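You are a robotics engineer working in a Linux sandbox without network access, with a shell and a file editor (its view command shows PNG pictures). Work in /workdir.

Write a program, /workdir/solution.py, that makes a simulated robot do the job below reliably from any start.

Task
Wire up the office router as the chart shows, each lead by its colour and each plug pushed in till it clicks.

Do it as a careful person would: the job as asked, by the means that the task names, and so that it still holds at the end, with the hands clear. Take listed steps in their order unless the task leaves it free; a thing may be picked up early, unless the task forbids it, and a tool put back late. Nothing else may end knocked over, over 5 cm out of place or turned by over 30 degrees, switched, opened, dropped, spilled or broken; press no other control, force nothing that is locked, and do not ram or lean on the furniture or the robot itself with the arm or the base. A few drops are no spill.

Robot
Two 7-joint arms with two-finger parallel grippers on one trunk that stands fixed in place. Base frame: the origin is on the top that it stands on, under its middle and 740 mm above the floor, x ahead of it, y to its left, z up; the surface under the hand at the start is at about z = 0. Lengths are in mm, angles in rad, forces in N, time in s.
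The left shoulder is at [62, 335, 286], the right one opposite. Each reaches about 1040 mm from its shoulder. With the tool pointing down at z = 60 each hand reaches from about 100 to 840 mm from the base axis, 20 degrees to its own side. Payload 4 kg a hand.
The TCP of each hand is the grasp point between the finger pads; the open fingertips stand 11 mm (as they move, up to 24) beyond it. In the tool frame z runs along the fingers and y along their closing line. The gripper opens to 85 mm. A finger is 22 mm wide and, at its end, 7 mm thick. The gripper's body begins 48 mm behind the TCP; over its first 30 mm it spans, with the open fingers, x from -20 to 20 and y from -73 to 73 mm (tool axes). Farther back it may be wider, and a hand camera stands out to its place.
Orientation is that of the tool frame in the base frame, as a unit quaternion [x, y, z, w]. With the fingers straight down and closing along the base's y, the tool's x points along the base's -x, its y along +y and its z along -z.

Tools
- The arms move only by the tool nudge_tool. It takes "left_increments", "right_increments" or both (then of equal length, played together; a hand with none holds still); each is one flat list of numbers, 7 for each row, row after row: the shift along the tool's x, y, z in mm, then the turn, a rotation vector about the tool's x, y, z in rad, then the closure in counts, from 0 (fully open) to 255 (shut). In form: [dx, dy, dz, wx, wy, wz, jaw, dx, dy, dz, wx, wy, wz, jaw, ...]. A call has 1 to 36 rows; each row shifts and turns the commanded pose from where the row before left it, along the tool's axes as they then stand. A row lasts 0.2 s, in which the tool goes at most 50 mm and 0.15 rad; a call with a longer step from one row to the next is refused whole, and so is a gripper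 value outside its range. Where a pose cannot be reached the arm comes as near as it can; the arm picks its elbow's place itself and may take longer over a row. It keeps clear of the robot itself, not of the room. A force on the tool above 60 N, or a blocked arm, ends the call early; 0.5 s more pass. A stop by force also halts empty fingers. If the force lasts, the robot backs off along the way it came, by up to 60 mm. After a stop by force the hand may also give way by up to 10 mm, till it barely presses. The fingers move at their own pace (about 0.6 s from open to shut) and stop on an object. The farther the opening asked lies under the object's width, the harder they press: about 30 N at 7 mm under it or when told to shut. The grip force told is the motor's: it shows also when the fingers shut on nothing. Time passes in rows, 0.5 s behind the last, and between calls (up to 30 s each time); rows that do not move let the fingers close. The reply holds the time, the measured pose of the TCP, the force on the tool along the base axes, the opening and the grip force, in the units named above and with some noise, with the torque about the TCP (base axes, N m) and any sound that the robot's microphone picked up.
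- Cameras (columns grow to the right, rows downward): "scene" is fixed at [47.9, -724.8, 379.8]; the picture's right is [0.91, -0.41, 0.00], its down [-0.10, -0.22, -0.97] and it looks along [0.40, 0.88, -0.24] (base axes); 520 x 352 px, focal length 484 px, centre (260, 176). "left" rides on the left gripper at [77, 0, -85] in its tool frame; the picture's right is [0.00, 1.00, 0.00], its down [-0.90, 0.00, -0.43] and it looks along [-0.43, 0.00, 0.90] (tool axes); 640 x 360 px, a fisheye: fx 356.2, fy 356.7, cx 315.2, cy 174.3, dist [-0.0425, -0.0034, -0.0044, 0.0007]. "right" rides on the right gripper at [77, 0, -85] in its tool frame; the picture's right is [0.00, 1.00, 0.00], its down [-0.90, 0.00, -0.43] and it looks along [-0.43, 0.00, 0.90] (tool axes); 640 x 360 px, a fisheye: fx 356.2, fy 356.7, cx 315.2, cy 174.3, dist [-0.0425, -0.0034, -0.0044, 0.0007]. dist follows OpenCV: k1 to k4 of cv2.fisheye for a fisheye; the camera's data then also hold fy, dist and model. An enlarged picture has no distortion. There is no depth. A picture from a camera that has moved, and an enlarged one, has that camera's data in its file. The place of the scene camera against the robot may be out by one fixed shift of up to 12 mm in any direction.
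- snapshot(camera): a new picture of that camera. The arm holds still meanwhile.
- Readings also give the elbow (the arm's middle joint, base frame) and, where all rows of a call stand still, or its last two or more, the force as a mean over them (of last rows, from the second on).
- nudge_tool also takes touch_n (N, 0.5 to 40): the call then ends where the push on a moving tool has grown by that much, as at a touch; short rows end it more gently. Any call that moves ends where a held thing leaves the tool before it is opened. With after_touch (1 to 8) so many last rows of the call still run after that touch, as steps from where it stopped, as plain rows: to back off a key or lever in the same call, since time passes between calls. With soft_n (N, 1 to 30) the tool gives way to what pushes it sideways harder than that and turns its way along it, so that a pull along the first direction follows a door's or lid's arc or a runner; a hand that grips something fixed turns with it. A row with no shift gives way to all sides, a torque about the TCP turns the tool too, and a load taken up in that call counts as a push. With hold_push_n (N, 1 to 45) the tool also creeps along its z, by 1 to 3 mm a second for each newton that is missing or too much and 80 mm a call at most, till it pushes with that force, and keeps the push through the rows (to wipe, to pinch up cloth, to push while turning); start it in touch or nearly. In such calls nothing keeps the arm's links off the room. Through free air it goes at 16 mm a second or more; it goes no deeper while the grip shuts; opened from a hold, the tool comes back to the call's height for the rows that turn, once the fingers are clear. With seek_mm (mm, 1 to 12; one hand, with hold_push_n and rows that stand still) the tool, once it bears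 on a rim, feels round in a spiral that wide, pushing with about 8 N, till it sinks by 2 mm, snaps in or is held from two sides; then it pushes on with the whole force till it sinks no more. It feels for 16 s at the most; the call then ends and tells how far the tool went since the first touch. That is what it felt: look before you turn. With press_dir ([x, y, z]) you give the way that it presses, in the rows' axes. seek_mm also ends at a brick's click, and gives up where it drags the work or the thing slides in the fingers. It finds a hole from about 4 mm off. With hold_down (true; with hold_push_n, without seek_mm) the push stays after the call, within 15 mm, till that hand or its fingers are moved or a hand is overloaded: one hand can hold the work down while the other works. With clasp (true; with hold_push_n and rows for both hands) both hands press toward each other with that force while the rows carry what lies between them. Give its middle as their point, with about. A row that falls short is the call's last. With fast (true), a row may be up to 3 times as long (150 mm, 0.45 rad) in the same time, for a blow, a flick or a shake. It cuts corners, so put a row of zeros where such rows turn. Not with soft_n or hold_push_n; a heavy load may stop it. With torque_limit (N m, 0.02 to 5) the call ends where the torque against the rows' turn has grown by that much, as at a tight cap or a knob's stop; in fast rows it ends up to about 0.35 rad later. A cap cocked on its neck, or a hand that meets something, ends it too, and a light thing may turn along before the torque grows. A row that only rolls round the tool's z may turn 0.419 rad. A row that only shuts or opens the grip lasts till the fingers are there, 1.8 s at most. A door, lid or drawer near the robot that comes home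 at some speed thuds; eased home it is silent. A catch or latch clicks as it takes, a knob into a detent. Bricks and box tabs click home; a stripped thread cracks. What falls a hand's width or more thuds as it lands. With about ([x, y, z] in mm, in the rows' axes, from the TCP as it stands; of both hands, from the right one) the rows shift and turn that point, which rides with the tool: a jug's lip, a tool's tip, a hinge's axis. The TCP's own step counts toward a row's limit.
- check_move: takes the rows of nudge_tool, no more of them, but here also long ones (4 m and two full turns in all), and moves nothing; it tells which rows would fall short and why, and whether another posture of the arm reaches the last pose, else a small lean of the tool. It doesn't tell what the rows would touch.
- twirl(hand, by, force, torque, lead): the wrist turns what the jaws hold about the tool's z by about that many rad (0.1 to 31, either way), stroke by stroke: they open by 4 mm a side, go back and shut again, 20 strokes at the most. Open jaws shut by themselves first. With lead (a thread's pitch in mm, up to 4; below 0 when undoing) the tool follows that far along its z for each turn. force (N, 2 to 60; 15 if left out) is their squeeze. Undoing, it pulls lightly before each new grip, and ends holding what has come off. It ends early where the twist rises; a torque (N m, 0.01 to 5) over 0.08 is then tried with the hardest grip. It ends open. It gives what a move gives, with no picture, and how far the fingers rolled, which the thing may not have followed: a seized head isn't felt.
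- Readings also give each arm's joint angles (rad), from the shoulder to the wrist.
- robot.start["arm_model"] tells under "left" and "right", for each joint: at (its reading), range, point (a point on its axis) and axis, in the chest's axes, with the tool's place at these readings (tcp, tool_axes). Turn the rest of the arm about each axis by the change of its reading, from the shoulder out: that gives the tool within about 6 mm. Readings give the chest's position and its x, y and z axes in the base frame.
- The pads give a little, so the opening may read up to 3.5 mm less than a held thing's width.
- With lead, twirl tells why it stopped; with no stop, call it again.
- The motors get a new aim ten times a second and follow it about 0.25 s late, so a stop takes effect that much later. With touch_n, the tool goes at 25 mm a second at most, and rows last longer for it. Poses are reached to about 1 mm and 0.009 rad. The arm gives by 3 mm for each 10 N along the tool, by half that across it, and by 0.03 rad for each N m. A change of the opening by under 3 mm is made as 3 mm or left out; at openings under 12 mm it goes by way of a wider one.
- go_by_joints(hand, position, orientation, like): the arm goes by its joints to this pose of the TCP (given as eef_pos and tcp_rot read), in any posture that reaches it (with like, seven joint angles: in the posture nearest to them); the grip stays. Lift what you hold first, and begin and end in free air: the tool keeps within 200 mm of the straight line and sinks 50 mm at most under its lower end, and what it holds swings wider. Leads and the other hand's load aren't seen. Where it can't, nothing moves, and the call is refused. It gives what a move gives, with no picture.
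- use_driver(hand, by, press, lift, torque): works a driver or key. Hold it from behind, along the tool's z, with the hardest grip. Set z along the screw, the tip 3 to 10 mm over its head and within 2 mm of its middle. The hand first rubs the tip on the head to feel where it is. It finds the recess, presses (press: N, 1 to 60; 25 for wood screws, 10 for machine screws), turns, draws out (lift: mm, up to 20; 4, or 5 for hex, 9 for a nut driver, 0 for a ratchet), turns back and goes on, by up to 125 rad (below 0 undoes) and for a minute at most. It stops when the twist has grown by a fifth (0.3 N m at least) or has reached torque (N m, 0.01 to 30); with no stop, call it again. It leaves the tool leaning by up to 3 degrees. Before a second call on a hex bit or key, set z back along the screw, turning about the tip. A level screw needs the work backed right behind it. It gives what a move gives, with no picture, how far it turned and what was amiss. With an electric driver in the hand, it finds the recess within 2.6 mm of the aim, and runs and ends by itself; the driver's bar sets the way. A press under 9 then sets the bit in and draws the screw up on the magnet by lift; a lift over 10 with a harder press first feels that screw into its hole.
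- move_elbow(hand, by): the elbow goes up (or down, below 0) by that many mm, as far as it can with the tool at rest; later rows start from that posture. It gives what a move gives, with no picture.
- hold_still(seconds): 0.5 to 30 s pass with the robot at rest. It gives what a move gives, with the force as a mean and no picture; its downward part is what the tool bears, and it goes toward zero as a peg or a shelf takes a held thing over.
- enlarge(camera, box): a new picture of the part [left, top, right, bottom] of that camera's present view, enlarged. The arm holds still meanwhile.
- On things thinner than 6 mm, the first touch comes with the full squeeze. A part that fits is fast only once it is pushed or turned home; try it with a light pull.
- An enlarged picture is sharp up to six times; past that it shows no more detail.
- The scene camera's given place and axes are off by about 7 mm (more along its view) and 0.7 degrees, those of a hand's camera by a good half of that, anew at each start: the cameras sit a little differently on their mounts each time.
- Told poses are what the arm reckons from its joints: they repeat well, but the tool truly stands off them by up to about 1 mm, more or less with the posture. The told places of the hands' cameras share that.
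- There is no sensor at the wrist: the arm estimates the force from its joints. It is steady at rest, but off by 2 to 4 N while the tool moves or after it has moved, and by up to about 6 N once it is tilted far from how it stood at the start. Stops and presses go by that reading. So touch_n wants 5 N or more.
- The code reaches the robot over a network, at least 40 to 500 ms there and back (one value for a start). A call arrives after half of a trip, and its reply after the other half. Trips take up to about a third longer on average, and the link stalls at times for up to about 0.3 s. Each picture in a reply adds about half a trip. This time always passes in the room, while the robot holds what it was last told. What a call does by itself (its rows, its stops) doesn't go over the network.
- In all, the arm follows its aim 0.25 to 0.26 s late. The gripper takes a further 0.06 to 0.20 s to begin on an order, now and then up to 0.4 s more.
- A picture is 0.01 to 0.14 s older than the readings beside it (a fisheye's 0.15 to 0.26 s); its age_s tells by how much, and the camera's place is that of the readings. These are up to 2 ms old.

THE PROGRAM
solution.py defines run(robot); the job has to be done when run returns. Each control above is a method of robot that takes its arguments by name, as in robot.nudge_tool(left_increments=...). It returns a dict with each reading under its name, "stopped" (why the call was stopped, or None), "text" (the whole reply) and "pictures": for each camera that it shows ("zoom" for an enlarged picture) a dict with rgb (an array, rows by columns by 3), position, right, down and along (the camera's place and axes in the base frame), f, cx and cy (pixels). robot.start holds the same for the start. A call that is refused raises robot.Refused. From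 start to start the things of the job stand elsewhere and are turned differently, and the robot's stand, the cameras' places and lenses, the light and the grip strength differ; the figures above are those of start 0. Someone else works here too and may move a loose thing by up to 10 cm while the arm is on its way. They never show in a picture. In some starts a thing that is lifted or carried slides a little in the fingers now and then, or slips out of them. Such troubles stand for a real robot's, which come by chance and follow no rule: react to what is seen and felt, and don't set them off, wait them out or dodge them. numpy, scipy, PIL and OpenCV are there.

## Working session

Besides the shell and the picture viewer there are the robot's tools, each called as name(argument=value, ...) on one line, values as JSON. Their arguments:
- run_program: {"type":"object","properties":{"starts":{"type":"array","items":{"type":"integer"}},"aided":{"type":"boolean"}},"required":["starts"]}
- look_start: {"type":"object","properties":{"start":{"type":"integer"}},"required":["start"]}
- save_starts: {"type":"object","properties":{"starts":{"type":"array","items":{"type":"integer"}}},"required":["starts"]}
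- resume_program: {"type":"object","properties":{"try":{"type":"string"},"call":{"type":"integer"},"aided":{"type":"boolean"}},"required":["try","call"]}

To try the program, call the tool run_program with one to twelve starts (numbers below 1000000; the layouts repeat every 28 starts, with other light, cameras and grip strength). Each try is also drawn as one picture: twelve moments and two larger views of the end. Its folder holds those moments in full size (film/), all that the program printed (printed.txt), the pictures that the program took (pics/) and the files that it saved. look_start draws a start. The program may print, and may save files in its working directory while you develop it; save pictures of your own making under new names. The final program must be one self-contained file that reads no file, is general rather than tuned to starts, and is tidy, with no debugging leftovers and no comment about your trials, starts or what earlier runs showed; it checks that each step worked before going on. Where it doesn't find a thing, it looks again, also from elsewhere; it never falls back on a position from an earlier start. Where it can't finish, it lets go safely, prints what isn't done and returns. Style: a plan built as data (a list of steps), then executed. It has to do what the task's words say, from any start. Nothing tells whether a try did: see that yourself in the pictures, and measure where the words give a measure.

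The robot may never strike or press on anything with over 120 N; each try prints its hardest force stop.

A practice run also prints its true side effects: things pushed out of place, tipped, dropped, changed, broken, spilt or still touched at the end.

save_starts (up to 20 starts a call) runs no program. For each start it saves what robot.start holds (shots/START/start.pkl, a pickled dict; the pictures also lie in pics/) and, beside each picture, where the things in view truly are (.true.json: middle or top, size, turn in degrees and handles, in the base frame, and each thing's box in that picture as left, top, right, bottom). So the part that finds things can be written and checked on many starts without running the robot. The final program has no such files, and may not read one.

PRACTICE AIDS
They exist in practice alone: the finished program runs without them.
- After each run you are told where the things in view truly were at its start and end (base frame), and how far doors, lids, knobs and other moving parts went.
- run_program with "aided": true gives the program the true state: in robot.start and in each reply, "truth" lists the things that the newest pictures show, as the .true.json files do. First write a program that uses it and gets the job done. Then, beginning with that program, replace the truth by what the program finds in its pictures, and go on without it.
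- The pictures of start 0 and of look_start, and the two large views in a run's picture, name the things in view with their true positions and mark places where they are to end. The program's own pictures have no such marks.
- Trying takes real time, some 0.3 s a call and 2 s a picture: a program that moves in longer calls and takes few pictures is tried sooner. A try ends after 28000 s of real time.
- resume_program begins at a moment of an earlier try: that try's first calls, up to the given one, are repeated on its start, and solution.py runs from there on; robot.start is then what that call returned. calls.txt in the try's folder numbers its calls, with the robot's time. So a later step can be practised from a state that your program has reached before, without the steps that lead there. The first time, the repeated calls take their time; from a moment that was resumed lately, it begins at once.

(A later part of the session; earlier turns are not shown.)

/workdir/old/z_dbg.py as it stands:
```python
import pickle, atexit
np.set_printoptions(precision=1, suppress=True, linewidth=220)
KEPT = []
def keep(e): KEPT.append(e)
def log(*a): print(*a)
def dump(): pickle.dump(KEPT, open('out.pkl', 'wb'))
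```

run_program(starts=[36,52,54,55,32,34], aided=true)

```text
start 36: the program ran to its end; ended at 1674 s after 1576 calls; force stops 0; side effects: none; picture: runs/014_start36/film.png
truly, at the start (base frame, mm): black lead middle [268.0, -72.0, 4.0]; black plug middle [383.0, -15.0, 7.0], turned -93.0 degrees; black plug middle [385.0, -125.0, 7.0], turned -89.0 degrees; yellow lead middle [281.0, 242.0, 3.0]; yellow plug middle [403.0, 284.0, 7.0], turned -96.0 degrees; yellow plug middle [391.0, 175.0, 7.0], turned -96.0 degrees; blue lead middle [197.0, -142.0, 3.0]; blue plug middle [309.0, -78.0, 7.0], turned -86.0 degrees; blue plug middle [319.0, -188.0, 7.0], turned -86.0 degrees; red lead middle [269.0, -108.0, 5.0]; red plug middle [385.0, -50.0, 7.0], turned -88.0 degrees; red plug middle [387.0, -160.0, 7.0], turned -88.0 degrees; chart middle [659.0, 86.0, 170.0], turned -90.0 degrees; volume knob middle [395.0, -556.0, 8.0], turned 0.0 degrees
truly, at the end (base frame, mm): black lead middle [321.0, 154.0, 19.0]; black plug middle [431.0, 243.0, 37.0], turned -90.0 degrees; black plug middle [431.0, 88.0, 36.0], turned -90.0 degrees; yellow lead middle [320.0, 127.0, 16.0]; yellow plug middle [433.0, 197.0, 36.0], turned -90.0 degrees; yellow plug middle [433.0, 45.0, 36.0], turned -90.0 degrees; blue lead middle [321.0, -86.0, 17.0]; blue plug middle [433.0, -5.0, 36.0], turned -90.0 degrees; blue plug middle [433.0, -170.0, 36.0], turned -90.0 degrees; red lead middle [337.0, -153.0, 19.0]; red plug middle [433.0, -48.0, 36.0], turned -90.0 degrees; red plug middle [433.0, -290.0, 36.0], turned -90.0 degrees; volume knob middle [395.0, -556.0, 8.0], turned 0.0 degrees; divide keycap middle [338.0, -556.0, 6.0], turned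 -81.0 degrees; four keycap middle [416.0, -608.0, 6.0], turned -89.0 degrees; times keycap middle [364.0, -608.0, 6.0], turned -100.0 degrees
Setback: the black plug did not go into its socket.
Setback: the red plug did not go into its socket.
Setback: the red plug did not go into its socket.
Setback: the red plug did not go into its socket.
Setback: the red plug did not go into its socket.
Setback: the red plug did not go into its socket.
Setback: the red plug did not go into its socket.
Setback: the red plug did not go into its socket.
Setback: the red plug did not go into its socket.
Setback: the blue plug did not go into its socket.

start 52: the program ran to its end; ended at 512 s after 401 calls; force stops 0; side effects: none; picture: runs/014_start52/film.png
truly, at the start (base frame, mm): black lead middle [247.0, -2.0, 4.0]; black plug middle [376.0, 0.0, 7.0], turned -115.0 degrees; black plug middle [329.0, -99.0, 7.0], turned -115.0 degrees; yellow lead middle [184.0, 122.0, 3.0]; yellow plug middle [296.0, 187.0, 7.0], turned -85.0 degrees; yellow plug middle [305.0, 77.0, 7.0], turned -85.0 degrees; blue lead middle [254.0, -245.0, 3.0]; blue plug middle [382.0, -227.0, 7.0], turned -107.0 degrees; blue plug middle [350.0, -332.0, 7.0], turned -107.0 degrees; red lead middle [228.0, -64.0, 3.0]; red plug middle [357.0, -51.0, 7.0], turned -109.0 degrees; red plug middle [320.0, -155.0, 7.0], turned -109.0 degrees; chart middle [656.0, 27.0, 170.0], turned -87.0 degrees
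truly, at the end (base frame, mm): black lead middle [319.0, 167.0, 18.0]; black plug middle [431.0, 243.0, 36.0], turned -90.0 degrees; black plug middle [431.0, 88.0, 36.0], turned -90.0 degrees; yellow lead middle [319.0, 118.0, 17.0]; yellow plug middle [433.0, 197.0, 36.0], turned -90.0 degrees; yellow plug middle [433.0, 45.0, 36.0], turned -90.0 degrees; blue lead middle [321.0, -85.0, 17.0]; blue plug middle [433.0, -5.0, 36.0], turned -90.0 degrees; blue plug middle [433.0, -170.0, 36.0], turned -90.0 degrees; red lead middle [330.0, -170.0, 19.0]; red plug middle [433.0, -48.0, 36.0], turned -90.0 degrees; red plug middle [433.0, -290.0, 36.0], turned -90.0 degrees; volume knob middle [395.0, -556.0, 8.0], turned 0.0 degrees; divide keycap middle [338.0, -556.0, 6.0], turned -81.0 degrees; four keycap middle [416.0, -608.0, 6.0], turned -89.0 degrees; times keycap middle [364.0, -608.0, 6.0], turned -100.0 degrees

start 54: the program ran to its end; ended at 702 s after 424 calls; force stops 0; side effects: none; picture: runs/014_start54/film.png
truly, at the start (base frame, mm): black lead middle [294.0, 133.0, 3.0]; black plug middle [417.0, 167.0, 7.0], turned -100.0 degrees; black plug middle [398.0, 58.0, 7.0], turned -100.0 degrees; yellow lead middle [298.0, 262.0, 3.0]; yellow plug middle [412.0, 324.0, 7.0], turned -87.0 degrees; yellow plug middle [419.0, 214.0, 7.0], turned -87.0 degrees; blue lead middle [240.0, -271.0, 4.0]; blue plug middle [366.0, -235.0, 7.0], turned -94.0 degrees; blue plug middle [348.0, -334.0, 7.0], turned -99.0 degrees; red lead middle [237.0, -178.0, 3.0]; red plug middle [319.0, -77.0, 7.0], turned -64.0 degrees; red plug middle [365.0, -177.0, 7.0], turned -64.0 degrees; chart middle [659.0, 118.0, 170.0], turned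 -88.0 degrees
truly, at the end (base frame, mm): black lead middle [320.0, 163.0, 17.0]; black plug middle [431.0, 243.0, 36.0], turned -90.0 degrees; black plug middle [431.0, 88.0, 36.0], turned -90.0 degrees; yellow lead middle [319.0, 120.0, 18.0]; yellow plug middle [433.0, 197.0, 36.0], turned -90.0 degrees; yellow plug middle [433.0, 45.0, 36.0], turned -90.0 degrees; blue lead middle [320.0, -87.0, 17.0]; blue plug middle [433.0, -5.0, 36.0], turned -90.0 degrees; blue plug middle [433.0, -170.0, 36.0], turned -90.0 degrees; red lead middle [330.0, -169.0, 17.0]; red plug middle [433.0, -48.0, 36.0], turned -90.0 degrees; red plug middle [433.0, -290.0, 36.0], turned -90.0 degrees; volume knob middle [395.0, -556.0, 8.0], turned 0.0 degrees; divide keycap middle [338.0, -556.0, 6.0], turned -81.0 degrees; four keycap middle [416.0, -608.0, 6.0], turned -89.0 degrees; times keycap middle [364.0, -608.0, 6.0], turned -100.0 degrees

start 55: the program ran to its end; ended at 481 s after 395 calls; force stops 0; side effects: none; picture: runs/014_start55/film.png
truly, at the start (base frame, mm): black lead middle [277.0, 138.0, 3.0]; black plug middle [399.0, 177.0, 7.0], turned -98.0 degrees; black plug middle [384.0, 68.0, 7.0], turned -98.0 degrees; yellow lead middle [157.0, 124.0, 4.0]; yellow plug middle [282.0, 158.0, 7.0], turned -100.0 degrees; yellow plug middle [263.0, 50.0, 7.0], turned -100.0 degrees; blue lead middle [227.0, -263.0, 3.0]; blue plug middle [351.0, -226.0, 7.0], turned -98.0 degrees; blue plug middle [335.0, -335.0, 7.0], turned -98.0 degrees; red lead middle [260.0, -106.0, 3.0]; red plug middle [380.0, -57.0, 7.0], turned -93.0 degrees; red plug middle [375.0, -167.0, 7.0], turned -93.0 degrees; chart middle [651.0, -22.0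, 170.0], turned -90.0 degrees
truly, at the end (base frame, mm): black lead middle [319.0, 167.0, 17.0]; black plug middle [431.0, 243.0, 36.0], turned -90.0 degrees; black plug middle [431.0, 88.0, 36.0], turned -90.0 degrees; yellow lead middle [319.0, 123.0, 18.0]; yellow plug middle [433.0, 197.0, 36.0], turned -90.0 degrees; yellow plug middle [433.0, 45.0, 36.0], turned -90.0 degrees; blue lead middle [320.0, -89.0, 17.0]; blue plug middle [433.0, -5.0, 36.0], turned -90.0 degrees; blue plug middle [433.0, -170.0, 36.0], turned -90.0 degrees; red lead middle [330.0, -168.0, 17.0]; red plug middle [433.0, -48.0, 36.0], turned -90.0 degrees; red plug middle [433.0, -290.0, 36.0], turned -90.0 degrees; volume knob middle [395.0, -556.0, 8.0], turned 0.0 degrees; divide keycap middle [338.0, -556.0, 6.0], turned -81.0 degrees; four keycap middle [416.0, -608.0, 6.0], turned -89.0 degrees; times keycap middle [364.0, -608.0, 6.0], turned -100.0 degrees

start 32: the program ran to its end; ended at 571 s after 397 calls; force stops 0; side effects: none; picture: runs/014_start32/film.png
truly, at the start (base frame, mm): black lead middle [253.0, -3.0, 3.0]; black plug middle [336.0, 106.0, 7.0], turned -62.0 degrees; black plug middle [373.0, -3.0, 7.0], turned -58.0 degrees; yellow lead middle [270.0, 234.0, 3.0]; yellow plug middle [386.0, 291.0, 7.0], turned -89.0 degrees; yellow plug middle [388.0, 181.0, 7.0], turned -89.0 degrees; blue lead middle [203.0, -205.0, 4.0]; blue plug middle [291.0, -111.0, 7.0], turned -72.0 degrees; blue plug middle [334.0, -215.0, 7.0], turned -68.0 degrees; red lead middle [235.0, -114.0, 4.0]; red plug middle [341.0, -39.0, 7.0], turned -80.0 degrees; red plug middle [359.0, -148.0, 7.0], turned -78.0 degrees; chart middle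 [667.0, 126.0, 170.0], turned -86.0 degrees
truly, at the end (base frame, mm): black lead middle [321.0, 154.0, 17.0]; black plug middle [431.0, 243.0, 36.0], turned -90.0 degrees; black plug middle [431.0, 88.0, 35.0], turned -90.0 degrees; yellow lead middle [320.0, 134.0, 19.0]; yellow plug middle [433.0, 197.0, 36.0], turned -90.0 degrees; yellow plug middle [433.0, 45.0, 36.0], turned -90.0 degrees; blue lead middle [321.0, -85.0, 17.0]; blue plug middle [433.0, -5.0, 36.0], turned -90.0 degrees; blue plug middle [433.0, -170.0, 36.0], turned -90.0 degrees; red lead middle [330.0, -170.0, 19.0]; red plug middle [433.0, -48.0, 36.0], turned -90.0 degrees; red plug middle [433.0, -290.0, 36.0], turned -90.0 degrees; volume knob middle [395.0, -556.0, 8.0], turned 0.0 degrees; divide keycap middle [338.0, -556.0, 6.0], turned -81.0 degrees; four keycap middle [416.0, -608.0, 6.0], turned -89.0 degrees; times keycap middle [364.0, -608.0, 6.0], turned -100.0 degrees

start 34: the program ran to its end; ended at 587 s after 475 calls; force stops 0; side effects: none; picture: runs/014_start34/film.png
truly, at the start (base frame, mm): black lead middle [217.0, 114.0, 3.0]; black plug middle [341.0, 149.0, 7.0], turned -99.0 degrees; black plug middle [320.0, 40.0, 7.0], turned -99.0 degrees; yellow lead middle [208.0, 74.0, 4.0]; yellow plug middle [272.0, 187.0, 7.0], turned -54.0 degrees; yellow plug middle [336.0, 96.0, 7.0], turned -54.0 degrees; blue lead middle [196.0, -82.0, 4.0]; blue plug middle [315.0, -33.0, 7.0], turned -94.0 degrees; blue plug middle [311.0, -144.0, 7.0], turned -93.0 degrees; red lead middle [281.0, -54.0, 3.0]; red plug middle [392.0, 14.0, 7.0], turned -84.0 degrees; red plug middle [404.0, -96.0, 7.0], turned -84.0 degrees; chart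 middle [663.0, 102.0, 170.0], turned -88.0 degrees
truly, at the end (base frame, mm): black lead middle [319.0, 217.0, 18.0]; black plug middle [431.0, 293.0, 36.0], turned -90.0 degrees; black plug middle [431.0, 138.0, 36.0], turned -90.0 degrees; yellow lead middle [319.0, 172.0, 17.0]; yellow plug middle [433.0, 247.0, 36.0], turned -90.0 degrees; yellow plug middle [433.0, 95.0, 36.0], turned -90.0 degrees; blue lead middle [320.0, -38.0, 17.0]; blue plug middle [433.0, 45.0, 36.0], turned -90.0 degrees; blue plug middle [433.0, -120.0, 36.0], turned -90.0 degrees; red lead middle [330.0, -119.0, 20.0]; red plug middle [433.0, 2.0, 36.0], turned -90.0 degrees; red plug middle [433.0, -240.0, 36.0], turned -90.0 degrees; volume knob middle [395.0, -506.0, 8.0], turned 0.0 degrees; four keycap middle [416.0, -558.0, 6.0], turned -89.0 degrees; times keycap middle [364.0, -558.0, 6.0], turned -100.0 degrees; divide keycap middle [338.0, -506.0, 6.0], turned -81.0 degrees
Setback: the red plug did not go into its socket.
```

```bash
cd /workdir; python3 brief.py '014_*' | cut -c1-175; python3 pecks.py '014_*' | tail -22; awk '/^>carry/{n++} {a[n]=a[n] "\n" $0} /!! the red plug did not go/{if(!d){d=n}} END{print a[d]}' runs/014_start36/log.txt | sed 's/stopped in row.*J/TOUCH J/; s/ J \[.*//; s/^ *//' | cut -c1-130 | head -48
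```

```text
== runs/014_start32
10 carries 8 presses
== runs/014_start34
10 carries 8 presses
carry [(red0 [397.2 -48.2 32.7]->[432.2 2.8] SEAT 0.00), (right t24 r0)] #240 i(2.43,0.00) i(2.10,0.00) t i(1.77,0.00) t i(2.10,0.00) i(1.77,0.00) t i(1.10,0.00) t i(0.77,0.00
== runs/014_start36
24 carries 8 presses
carry #264 [(black0 [317.3 77.2 59. ]->[431.1 242.2] SEAT 1.66), (left t0 r0)] i(0.60,0.00) i(0.27,0.00) t i(0.27,0.00) t i(0.27,0.00) i(-0.07,0.00) t i(-0.40,0.00) t i(-0.40,
carry [(red0 [314. 54.8 87.3]->[431.9 -48.8] SEAT 3.32), (left t0 r0)] #452 i(3.43,0.00) i(3.10,0.00) t i(3.10,0.00) t i(3.10,0.00) t i(2.77,0.00) t i(2.77,0.00) t i(2.77,0.00
carry [(red0 [386.3 -48.6 37. ]->[431.9 -48.8] SEAT 0.31), (left t0 r0)] #559 i(0.77,0.00) i(0.77,0.00) t i(0.43,0.00) t i(0.43,0.00) t i(-0.23,0.00) i(-0.23,0.00) t i(-0.23,0
tug [(red0 [303.7 -73.4 18. ]->[259.7 -64.1] stage 0.32), (left t0 r0)] #659
carry [(red0 [336.4 -63.8 42.6]->[431.9 -48.8] SEAT 0.00), (left t0 r0)] #674 i(-0.23,0.00) i(-0.23,0.00) t i(-0.23,0.00) t i(-0.57,0.00) i(-0.57,0.00) t i(-0.57,0.00) t i(-0.
carry [(red0 [384.2 -49.7 32.8]->[431.9 -48.8] SEAT 0.20), (left t0 r0)] #766 i(-0.57,0.00) i(-0.90,0.00) t i(-0.90,0.00) t i(-1.23,0.00) t i(-0.90,0.00) t i(-1.23,0.00) t i(-
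tug [(red0 [269.7 -98. 75.1]->[ 258.1 -141.5] stage 0.20), (left t0 r0)] #865
carry [(red0 [363.9 -74.4 47.4]->[431.9 -48.8] SEAT 0.00), (left t0 r0)] #880 i(-0.23,0.00) i(-0.23,0.00) t i(-0.23,0.00) t i(-0.23,0.00) t i(-0.57,0.00) t i(-0.57,0.00) t i(-
carry [(red0 [384.4 -49.8 34. ]->[431.9 -48.8] SEAT 0.21), (left t0 r0)] #973 i(0.10,0.00) i(-0.23,0.00) t i(-0.23,0.00) t i(-0.23,0.00) t i(-0.57,0.00) t i(-0.57,0.00) t i(-0
tug [(red0 [347.5 -71.2 15.5]->[275.2 -91.2] stage 0.23), (left t0 r0)] #1076
carry [(red0 [314. -75.6 32.4]->[431.9 -48.8] SEAT 0.00), (left t0 r0)] #1091 i(0.43,0.00) i(0.43,0.00) t i(0.10,0.00) t i(0.10,0.00) t i(-0.23,0.00) i(-0.23,0.00) t i(-0.23,0
carry [(red0 [383.5 -50.9 22.9]->[431.9 -48.8] SEAT 0.11), (left t0 r0)] #1186 i(0.43,0.00) i(0.43,0.00) i(0.10,0.00) t i(0.10,0.00) t i(-0.23,0.00) t i(-0.57,0.00) t i(-0.23,
tug [(red0 [ 256.9 -164.6 85.4]->[ 253.3 -209.4] stage 0.11), (left t0 r0)] #1284
carry [(blue1 [ 321.9 -191.2 -44.3]->[ 432. -169.7] SEAT 0.50), (left t13 r0)] #1328 i(3.10,0.00) i(2.77,0.00) t i(3.10,0.00) t i(2.77,0.00) t i(2.77,0.00) t i(2.77,0.00) t i(
== runs/014_start52
11 carries 8 presses
== runs/014_start54
11 carries 8 presses
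== runs/014_start55
9 carries 8 presses
014_start36 black0 est-true 24.8 [[17.0, 0.5, -1.7], [14.6, 0.6, -5.6], [19.0, 0.6, -2.0]] [19.2  0.6 -1.6]
black0 [13, 13, 14, 15, 16, 32]
black1 [10, 11, 11, 13, 14, 16]
blue0 [13, 13, 14, 15, 15, 16]
blue1 [11, 12, 14, 15, 16, 17]
red0 [13, 13, 15, 16, 16, 22]
red1 [11, 12, 14, 15, 15, 16]
yellow0 [13, 13, 14, 15, 15, 15]
yellow1 [14, 14, 15, 15, 16, 24]
black 12 entered short / est-true x,y,z
 [[-19.2   5.1   6.5   7.4   7.6]
 [ -0.9  -0.4   0.8   1.1  24.8]
 [ -0.4  -0.4   0.    0.3   2.4]
 [ -2.7  -0.9  -0.2   0.1   0.1]]
net 36 entered short / est-true x,y,z
 [[ 4.9  5.   5.5  6.1 12.4]
 [-1.8 -0.8 -0.2  0.3  1.4]
 [-0.4 -0.3  0.   0.4  0.5]
 [-1.2 -0.4 -0.   0.3  1.1]]

>carry [Move(red0 [314.   54.8  87.3]->[431.9 -48.8] SEAT 3.32)]
>choose_grasp 
=choose_grasp [Move(red0 [314.   54.8  87.3]->[431.9 -48.8] SEAT 3.32), Grasp(left t0 r0)]
#452 562s l [312.9  51.3 150.1] F [-0.7  0.  -0.7] g 22.1   
pic 91 T: red(316,58,10,86,75)
#454 563s l [315.4  52.4  71.4] F [-0.2 -1.7 -0.7] g 22.1   
#455 565s l [316.6  51.9  28.3] F [ 2.  -0.9  3.6] g 22.8   
#456 567s l [315.5  52.   28.1] F [-0.1 -1.6  4.5] g 13.9   
>inspect [Grasp(left t0 r0), red, 2.00]
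pic 92 T: red(316,58,9,86,79)
>plug_in_fingers 
=plug_in_fingers [3.43, 0.00]
=inspect 3.43
#458 568s l [314.7  52.6  38.3] F [-0.3 -2.3 -0.5] g 13.9   
#459 569s l [315.1  52.   82.6] F [ 1.2  0.7 -0.4] g 13.9   
#460 574s l [383.7 -47.5  81.5] F [-0.3  1.3 -2.1] g 13.9   
>insert [Move(red0 [315.6  56.2  86. ]->[432.3 -48.3] SEAT 3.32), Grasp(left t0 r0), 2.00, 3.43]
#461 576s l [380.1 -48.   58. ] F [-1.6 -2.  -0.5] g 13.9   
>inspect [Grasp(left t0 r0), red, 2.00, 3.43]
pic 93 T: red(387,-48,39,1,79)
>plug_in_fingers 
=plug_in_fingers [3.10, 0.00]
=inspect 3.10
#463 577s l [409.5 -47.8  57.3] F [-0.7 -0.9 -1.3] g 13.9   
#464 578s l [409.3 -47.9  57.8] F [-0.5 -0.8 -1.8] g 13.9   
#465 578s l [409.2 -47.9  57.7] F [-0.6 -0.9 -1.8] g 13.9   
#466 579s l [408.9 -49.1  58.7] F [ 0.5  0.  -2.6] g 13.9   
#467 580s l [409.6 -48.3  57.4] F [-0.8  0.  -1.7] g 13.9   
#468 582s l [415.1 -48.7  57.8] F [-1.1 -1.3 -2.6] g 13.9  TOUCH
>push [left, [1. 0. 0.], [-0.8  0.  -1.7], [425.3 -48.3  57.8], 10.00]
#469 582s l [415.  -48.6  57.4] F [-6.4 -0.3  0.2] g 13.9   
#470 583s l [415.2 -48.7  57.6] F [-11.4   1.    0.4] g 13.9   
#471 584s l [415.4 -48.7  57.8] F [-14.7   1.6   0.1] g 13.9   
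#472 585s l [415.6 -48.8  58. ] F [-19.6   0.9   1.5] g 13.9   
#473 586s l [415.4 -48.8  58.1] F [-24.5   0.7   2.9] g 13.9   
#474 586s l [415.6 -49.   58.3] F [-28.9   2.5   4.9] g 13.9   
#475 587s l [415.9 -49.1  58.6] F [-33.6   3.    3.5] g 13.9   
#476 588s l [414.6 -48.6  57.9] F [-2.6 -1.5  0.7] g 13.9   
=push False
#477 589s l [400.  -47.7  58.1] F [ 0.  -1.2 -0.7] g 13.9   
>inspect [Grasp(left t0 r0), red, 2.00, 3.43]
pic 94 T: red(406,-48,39,0,79)
>plug_in_fingers 
=plug_in_fingers [3.10, 0.00]
=inspect 3.10
#479 590s l [408.9 -48.1  55. ] F [-0.6 -0.1 -1.8] g 13.9   
#480 591s l [409.2 -48.2  56.4] F [-1.1  0.   0. ] g 13.9   
```

```bash
cd /workdir && ls && wc -l src/*.py && cat mk.sh && cat src/f_job.py
```

```text
Z7.pkl
ba.py
base.py
brief.py
cal.py
exp1.py
exp2.py
geo.py
inhand.pkl
lib.py
mk.sh
mont.py
old
pecks.py
pics
runs
sheet.py
shots
show.py
solution.py
src
start0
t1.py
t10.py
t11.py
t12.py
t13.py
t14.py
t2.py
t3.py
t4.py
t5.py
t6.py
t7.py
t8.py
t9.py
v
xs.pkl
  129 src/a_geom.py
   94 src/b_dev.py
  147 src/c_map.py
  120 src/d_plan.py
  135 src/e_hand.py
  358 src/f_job.py
   58 src/z_dbg.py
 1041 total
#!/bin/sh
# mk.sh [final]
cd /workdir
F="src/a_geom.py src/b_dev.py src/c_map.py src/d_plan.py src/e_hand.py src/f_job.py"
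: > solution.py
for f in $F; do [ -s solution.py ] && printf '\n\n' >> solution.py; cat $f >> solution.py; done
[ "$1" = final ] || cat src/z_dbg.py >> solution.py
python3 -c "import solution"
CHART = {
    "black": (("OUTLET", "12 V"), ("ROUTER", "12 V")),
    "yellow": (("OUTLET", "LINE"), ("ROUTER", "WAN")),
    "blue": (("ROUTER", "LAN 1"), ("WI-FI", "LAN")),
    "red": (("ROUTER", "LAN 2"), ("PHONE", "LAN")),
}
GRIP_BEHIND = 3.5
OPENING = 22.0
CARRY_Z = 60.0
STANDOFF = 45.0
LOOKOUTS = [(357, 0, 410), (340, 170, 330), (340, -170, 330), (290, 0, 430)]
LOOKING_DOWN = attitude(0, rad(-18))
PECKS = [(0, 0), (0, -2), (0, 2), (2, 0), (-2, 0), (0, -4)]
Grasp = namedtuple("Grasp", "hand tilt turn opening")
Seat = namedtuple("Seat", "hand place axes")


def holding(pose, z, tilt):
    """The pose of the TCP that holds a plug whose middle is at a pose and height."""
    axes = attitude(pose[2], tilt)
    tips = spot(pose, z - 4.2 + 9 * abs(np.sin(tilt))) - GRIP_BEHIND * heading(pose[2])
    return tips - TIPS_BEYOND * axes[:, 2], axes


class Job:
    """What is known of the desk, and the steps that change it."""

    def __init__(self, robot):
        self.robot, self.hands = robot, [Hand(robot, "left"), Hand(robot, "right")]
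        self.active, self.parked = None, set()
        self.fronts, self.seated, self.firm = {}, {}, set()
        self.handled, self.failed_at, self.tugged_at = Counter(), {}, []

    @property
    def face(self):
        """How far ahead the nearest device begins."""
        return min(front[0] for front in self.fronts.values())

    def park(self, hand):
        if hand not in self.parked:
            hand.swing([400, hand.sign * 520, 440], attitude(hand.sign * rad(50)))
            self.parked.add(hand)

    def use(self, hand):
        """Bring a hand over the desk, with the other one out of its way."""
        if hand is not self.active:
            self.park(self.hands[hand is self.hands[0]])
            self.parked.discard(hand)
            self.active = hand
            hand.swing(LOOKOUTS[0], LOOKING_DOWN)

    def calibrate(self, hand):
        """Find how the hand's camera sits on its mount, with the open fingers before the bare table."""
        self.use(hand)
        fits = []
        for x, y in (270, 80), (290, 180), (250, -20):
            hand.move([x, hand.sign * y, 200], attitude(0, rad(-25)), opening=85, rest=1)
            fits.append(fit_mount(hand.look([140, 0, 500, 360]).data, hand.gap))
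            if fits[-1][1] > 0.72:
                break
        hand.mount_error = max(fits, key=lambda fit: fit[1])[0]

    def find_fronts(self, hand):
        """Go along the row of devices till each has been recognised by its print."""
        self.use(hand)
        found = {}
        for x, y in (380, 180), (380, -150), (380, 20), (330, 100), (330, -100), (420, 240), (420, -240):
            hand.move([x, hand.sign * y, TRAVEL_Z], attitude(0, rad(15)), rest=2)
            for name, (score, pose) in find_devices(hand.look(), DEVICES).items():
                if score > found.get(name, (0.62,))[0]:
                    found[name] = score, pose
            if len(found) == len(DEVICES):
                self.fronts = {name: pose for name, (_, pose) in found.items()}
                return
        raise Setback("not found: " + ", ".join(name for name in DEVICES if name not in found))

    def measure_fronts(self, hand):
        """Each hand measures the fronts for itself, from straight ahead, so that its own errors cancel."""
        self.use(hand)
        for name, front in sorted(self.fronts.items(), key=lambda item: hand.sign * item[1][1]):
            poses = [(spot(shifted(front, -60, left), 120), attitude(front[2], rad(13))) for left in range(-100, 101, 25)]
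            place, axes = min(poses, key=lambda pose: hand.strain(*pose) + abs(pose[0][1] - front[1]) / 100)
            hand.move(place, axes, rest=2)
            view = hand.look_at(spot(front, SOCKET_Z), min(360, 140 + 1.1 * DEVICES[name]["width"]))
            score, pose = fit_device(view, name, front)
            hand.fronts[name] = pose if score > 0.62 else front

    def home(self, colour, end, hand=None):
        """The pose of a plug that sits in its socket; a lead's end 0 takes the socket on the left."""
        fronts = hand.fronts if hand else self.fronts
        sockets = sorted(CHART[colour], key=lambda socket: -self.fronts[socket[0]][1])
        name, label = sockets[end]
        return shifted(fronts[name], -PLUGS[colour].front, DEVICES[name]["sockets"][label])

    def loose(self, colour):
        return [end for end in (0, 1) if (colour, end) not in self.seated]

    def survey(self):
        """The leads as they lie. While a plug is missing, look again from elsewhere."""
        hand = self.active
        sides = [front[1] for front in self.fronts.values()]
        middle, width = (min(sides) + max(sides)) / 2, int(np.ptp(sides)) + 340
        plugs, cords = {colour: [] for colour in CHART}, {}
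        for n, place in enumerate(LOOKOUTS):
            hand.swing(place, LOOKING_DOWN)
            views = [hand.look(box) for box in ([40, 0, 340, 300], [300, 0, 600, 300])]
            field = ColourMap(views, (self.face - 150, middle, 0), 10, (330, width), 1)
            table = field.points[..., 0] < self.face - 6
            for colour, known in plugs.items():
                for score, pose in find_plugs(field, colour, table):
                    new = all(np.hypot(*(pose - old)[:2]) > 15 for old, _ in known)
                    if new and score > (0.55 if n < 2 else 0.46) and shifted(pose, 14)[0] < self.face - 2:
                        known.append((pose, trace_cord(field, colour, pose)))
                cords.setdefault(colour, self.cord(field, colour, table))
            if all(len(known) >= len(self.loose(colour)) for colour, known in plugs.items()):
                break
        return [self.lead(colour, known[:2], cords[colour]) for colour, known in plugs.items()]

    def cord(self, field, colour, table):
        """A lead's points on the table's plan; where it hangs from a socket, the picture shows it displaced."""
        points = cord_points(field, colour, table)
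        sockets = [self.home(colour, end) for end in (0, 1) if (colour, end) in self.seated]
        return field.eye.at_height(points, cord_heights(points[:, :2], sockets)[:, None])[:, :2]

    def lead(self, colour, plugs, cord):
        """Give each plug on the table its socket. More of them than expected means that one may be out."""
        for end in (0, 1):
            if len(plugs) > len(self.loose(colour)) and (colour, end) in self.seated.keys() - self.firm:
                self.attempt(self.press, colour, end)
        homes = [self.home(colour, end) for end in (0, 1)]
        ends, tails, loose = list(homes), [None, None], self.loose(colour)
        plugs = sorted(plugs[:len(loose)], key=lambda plug: -plug[0][1])
        if len(plugs) < len(loose):
            loose = [min(loose, key=lambda end: abs(homes[end][1] - pose[1])) for pose, _ in plugs]
        for end, plug in zip(loose, plugs):
            ends[end], tails[end] = plug
        return Lead(colour, ends, [end not in loose for end in (0, 1)], homes, cord, tails)

    def path(self, move, grasp):
        """The hand's poses: over the plug, at it, lifted, before the goal and at the goal."""
        start = shifted(move.start, turn=grasp.turn)
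        drawn_back = np.r_[min(start[0], self.face - 55), start[1:]]
        before = shifted(move.goal, -STANDOFF) if move.seat else move.goal
        stations = [(start, 130), (start, PLUG_MIDDLE), (drawn_back, CARRY_Z), (before, CARRY_Z),
                    (move.goal, SOCKET_Z if move.seat else PLUG_MIDDLE)]
        return [holding(pose, z, grasp.tilt) for pose, z in stations]

    def awkwardness(self, move, grasp):
        path = self.path(move, grasp)
        return (max(grasp.hand.strain(*pose) for pose in path)
                + sum(intrusion(*path[i], grasp.opening, self.fronts) for i in (1, 4))
                + abs(grasp.tilt - 0.05) + 3 * abs(grasp.turn) + 0.1 * (grasp.hand is not self.active))

    def choose_grasp(self, ways, turns=(0,)):
        """Of some ways (cost, move), the easiest that a hand can go, and how it grips."""
        ranked = []
        for (cost, move), hand, tilt, turn in product(ways, self.hands, (0, 13, 24, -12), turns):
            grasp = Grasp(hand, rad(tilt), -np.sign(move.start[2]) * rad(turn), OPENING + 0.45 * turn)
            ranked.append((cost + self.awkwardness(move, grasp), move, grasp))
        for _, move, grasp in sorted(ranked, key=lambda item: item[0])[:10]:
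            self.use(grasp.hand)
            if grasp.hand.reaches(self.path(move, grasp)):
                return move, grasp
        raise Setback(f"the {ways[0][1].colour} lead is out of reach")

    def reach_down(self, hand, place, axes, allowance):
        """Lower the open fingers, feeling for anything in their way; how far they stay above the place."""
        hand.go(place + 45 * UP, axes)
        hand.move(place, step=5, touch_n=8)
        if hand.place[2] - place[2] > allowance:
            raise Setback("the fingers met something on their way down")
        return hand.place[2] - place[2]

    def carry(self, move):
        """Take a plug from the table to its socket or, as planned or for want of reach, to a place on the way."""
        row = shifted(move.goal, -STAGING_ROW) if move.seat else move.goal
        halts = [(3, move._replace(goal=np.array([row[0], y, row[2]]), seat=False))
                 for y in (row[1], (row[1] + move.start[1]) / 2)]
        move, grasp = self.choose_grasp([(0, move)] + halts, turns=(0, 20, 35))
        hand = grasp.hand
        hand.go(*self.path(move, grasp)[0], opening=grasp.opening, rest=2)
        field = ColourMap([hand.look_at(spot(move.start, PLUG_MIDDLE), 170)], move.start, 10, (90, 90), 3)
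        found = find_plugs(field, move.colour, np.linalg.norm(field.points - field.middle, axis=2) < 15, 2)
        if not found or found[0][0] < 0.45 or np.abs((found[0][1] - move.start) / [8, 8, 0.3]).max() > 1:
            raise Setback(f"the {move.colour} plug is not where it was seen")
        move = move._replace(start=found[0][1], goal=self.home(move.colour, move.end, hand) if move.seat else move.goal)
        _, (place, axes), lifted, before, _ = self.path(move, grasp)
        too_high = self.reach_down(hand, place, axes, 7)
        hand.move(opening=0)
        ahead = self.inspect(grasp, move.colour, too_high)
        hand.go(place + [0.4 * (lifted[0][0] - place[0]), 0, 12], step=10)
        hand.go(lifted[0] + too_high * UP, step=15)
        hand.go(before[0] + too_high * UP, before[1], step=20, turn=0.08, touch_n=15)
        if move.seat:
            self.insert(move, grasp, too_high, ahead)
        else:
            self.let_go(hand)

    def tug(self, move, leads):
        """Draw a plug that the fingers cannot get at into the open by its cord."""
        ways = []
        for cost, hold, end in plan_tugs(leads, move, self.face, self.tugged_at)[:20]:
            flip = -np.pi * np.round((hold[2] + end[2]) / (2 * np.pi))
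            ways.append((cost, move._replace(start=shifted(hold, turn=flip), goal=shifted(end, turn=flip), seat=False)))
        if not ways:
            raise Setback(f"the {move.colour} cord does not show")
        move, grasp = self.choose_grasp(ways)
        hand, (over, (place, axes), _, _, (end, end_axes)) = grasp.hand, self.path(move, grasp)
        self.tugged_at.append(move.start)
        hand.go(*over, opening=16)
        self.reach_down(hand, place - (3 + 9 * abs(np.sin(grasp.tilt))) * UP, axes, 6)
        hand.move(hand.place + 0.3 * UP, opening=0)
        hand.go(place + 8 * UP, step=10)
        hand.move(end + 8 * UP, end_axes, step=10, turn=0.08, touch_n=12)
        self.let_go(hand)

    def inspect(self, grasp, colour, too_high, expected=0.0):
        """Check that the fingers hold the plug and nothing else; how far ahead of its intended place it sits."""
        hand = grasp.hand
        if not -2.2 < hand.gap - PLUGS[colour].width < 0.7:
            raise Setback(f"the fingers do not hold the {colour} plug, or not alone")
        yaw = np.arctan2(-hand.aim_axes[0, 1], hand.aim_axes[1, 1])
        middle = hand.place - holding([0, 0, yaw], 0, grasp.tilt)[0] - too_high * UP
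        ahead, other = plug_in_fingers(hand.look_at(middle, 180), colour, np.r_[middle[:2], yaw], middle[2])
        ahead = expected if ahead is None else ahead
        if abs(ahead) > 6.5 or other > 0.1:
            raise Setback(f"the fingers hold the {colour} plug askew, or a cord with it")
        return ahead

    def insert(self, move, grasp, too_high, ahead):
        """Set the plug to its socket and push till it clicks; where it meets the rim, try close by."""
        hand, colour, (forward, left, _) = grasp.hand, move.colour, frame(move.goal)
        place, axes = holding(shifted(move.goal, -ahead), SOCKET_Z + too_high, grasp.tilt)
        nose = PLUGS[colour].nose
        hand.go(place - STANDOFF * forward, axes, step=15, rest=1)
        for aside, above in PECKS:
            if abs(self.inspect(grasp, colour, too_high, ahead) - ahead) > 2.2:
                raise Setback(f"the {colour} plug slid in the fingers")
            home = place + aside * left + above * UP
            hand.go(home - (nose + 3) * forward, step=10)
            hand.settle(np.array([left, UP]))
            free = hand.force
            hand.move(home, step=3, touch_n=10)
            if self.push(hand, forward, free, home, nose - 3):
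                self.seated[colour, move.end] = Seat(hand, hand.place + ahead * forward, axes)
                return self.release(hand, forward)
            hand.go(home - 25 * forward, step=8, rest=1)
        raise Setback(f"the {colour} plug did not go into its socket")

    def push(self, hand, forward, free, home, entered, most=30):
        """Push on in small steps, giving way sideways, till the click; then take the load off.
        The full force is used only once the plug is nearer to home than it could be on the rim."""
        while not hand.clicked and (hand.aim - home) @ forward < 25:
            load = hand.force - free
            if -load @ forward > (most if (home - hand.place) @ forward < entered else 17):
                break
            aside = np.clip((load - load @ forward * forward) * [0.25, 0.25, 0.15], -1, 1)
            if not hand.move(hand.aim + 3.5 * forward + aside):
                break
        clicked = hand.clicked
        hand.move(hand.place)
        return clicked

    def release(self, hand, forward):
        hand.move(opening=OPENING)
        hand.move(spot(hand.aim - 12 * forward, TRAVEL_Z), step=20)

    def let_go(self, hand):
        """Lay whatever the fingers hold on the table, clear of the devices, open them and lift them away."""
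        holds = hand.jaw == 255
        tips = hand.aim + TIPS_BEYOND * hand.aim_axes[:, 2]
        if holds and hand.gap > 1 and tips[2] > 9:
            if tips[0] > self.face - 60:
                hand.move(hand.aim - [tips[0] - self.face + 62, 0, 0], step=8)
            hand.move(hand.aim - (tips[2] - 6) * UP, step=5, touch_n=6)
        if holds:
            hand.move(opening=OPENING + (8 if tips[2] > 20 else 0))
            hand.move(hand.aim + 35 * UP, step=15)
        hand.rise(opening=60 if holds else None, step=20)

    def press(self, colour, end):
        """Take a seated plug again and press it home; one that is not there counts as loose again."""
        seat = self.seated[colour, end]
        hand = seat.hand
        forward = heading(self.home(colour, end, hand)[2])
        self.use(hand)
        hand.go(spot(seat.place - 2 * forward, TRAVEL_Z), seat.axes, opening=OPENING)
        self.reach_down(hand, seat.place - 2 * forward, seat.axes, 4)
        hand.settle(np.eye(3), 0.6)
        hand.move(opening=0)
        if abs(hand.gap - PLUGS[colour].width) > 2.2:
            del self.seated[colour, end]
            raise Setback(f"a {colour} plug has come out")
        self.push(hand, forward, hand.force, seat.place, np.inf, most=22)
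        self.firm.add((colour, end))
        self.release(hand, forward)

    def attempt(self, step, *arguments):
        """Run a step; after a setback, leave the hand empty and clear."""
        try:
            step(*arguments)
            return True
        except (Setback, self.robot.Refused) as setback:
            print(f"Setback: {setback}.")
            if self.active:
                self.let_go(self.active)
            return False

    def work_on(self, move, leads):
        """Make a planned move; where it has just failed with the plug lying as it does now, free the plug first."""
        plug = move.colour, move.end
        self.firm.clear()
        self.handled[plug] += 1
        failed_at = self.failed_at.pop(plug, None)
        if failed_at is not None and np.hypot(*(move.start - failed_at)[:2]) < 12:
            self.attempt(self.tug, move, leads)
        elif not self.attempt(self.carry, move):
            self.failed_at[plug] = move.start

    def wire(self):
        """Plan the moves from a look, make the first and look again. When no plug is left on the table,
        press on every seated one, since a neighbour's cord may have worked it loose."""
        for _ in range(40):
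            leads = self.survey()
            moves = plan_moves(leads, self.handled)
            unchecked = self.seated.keys() - self.firm
            if moves:
                self.work_on(moves[0], leads)
            elif not unchecked:
                return
            else:
                for plug in sorted(unchecked, key=lambda plug: (self.seated[plug].hand is not self.active,
                                                                self.seated[plug].place[1])):
                    self.attempt(self.press, *plug)

    def clear(self):
        for hand in self.hands:
            self.park(hand)


def run(robot):
    job = Job(robot)
    left, right = job.hands
    plan = [
        (job.calibrate, left),
        (job.find_fronts, left),
        (job.measure_fronts, left),
        (job.calibrate, right),
        (job.measure_fronts, right),
        (job.wire,),
    ]
    for step, *arguments in plan:
        if not job.attempt(step, *arguments):
            break
    job.attempt(job.clear)
    for colour in CHART:
        if job.loose(colour):
            print(f"Not done: {len(job.loose(colour))} of the {colour} lead's plugs.")
```

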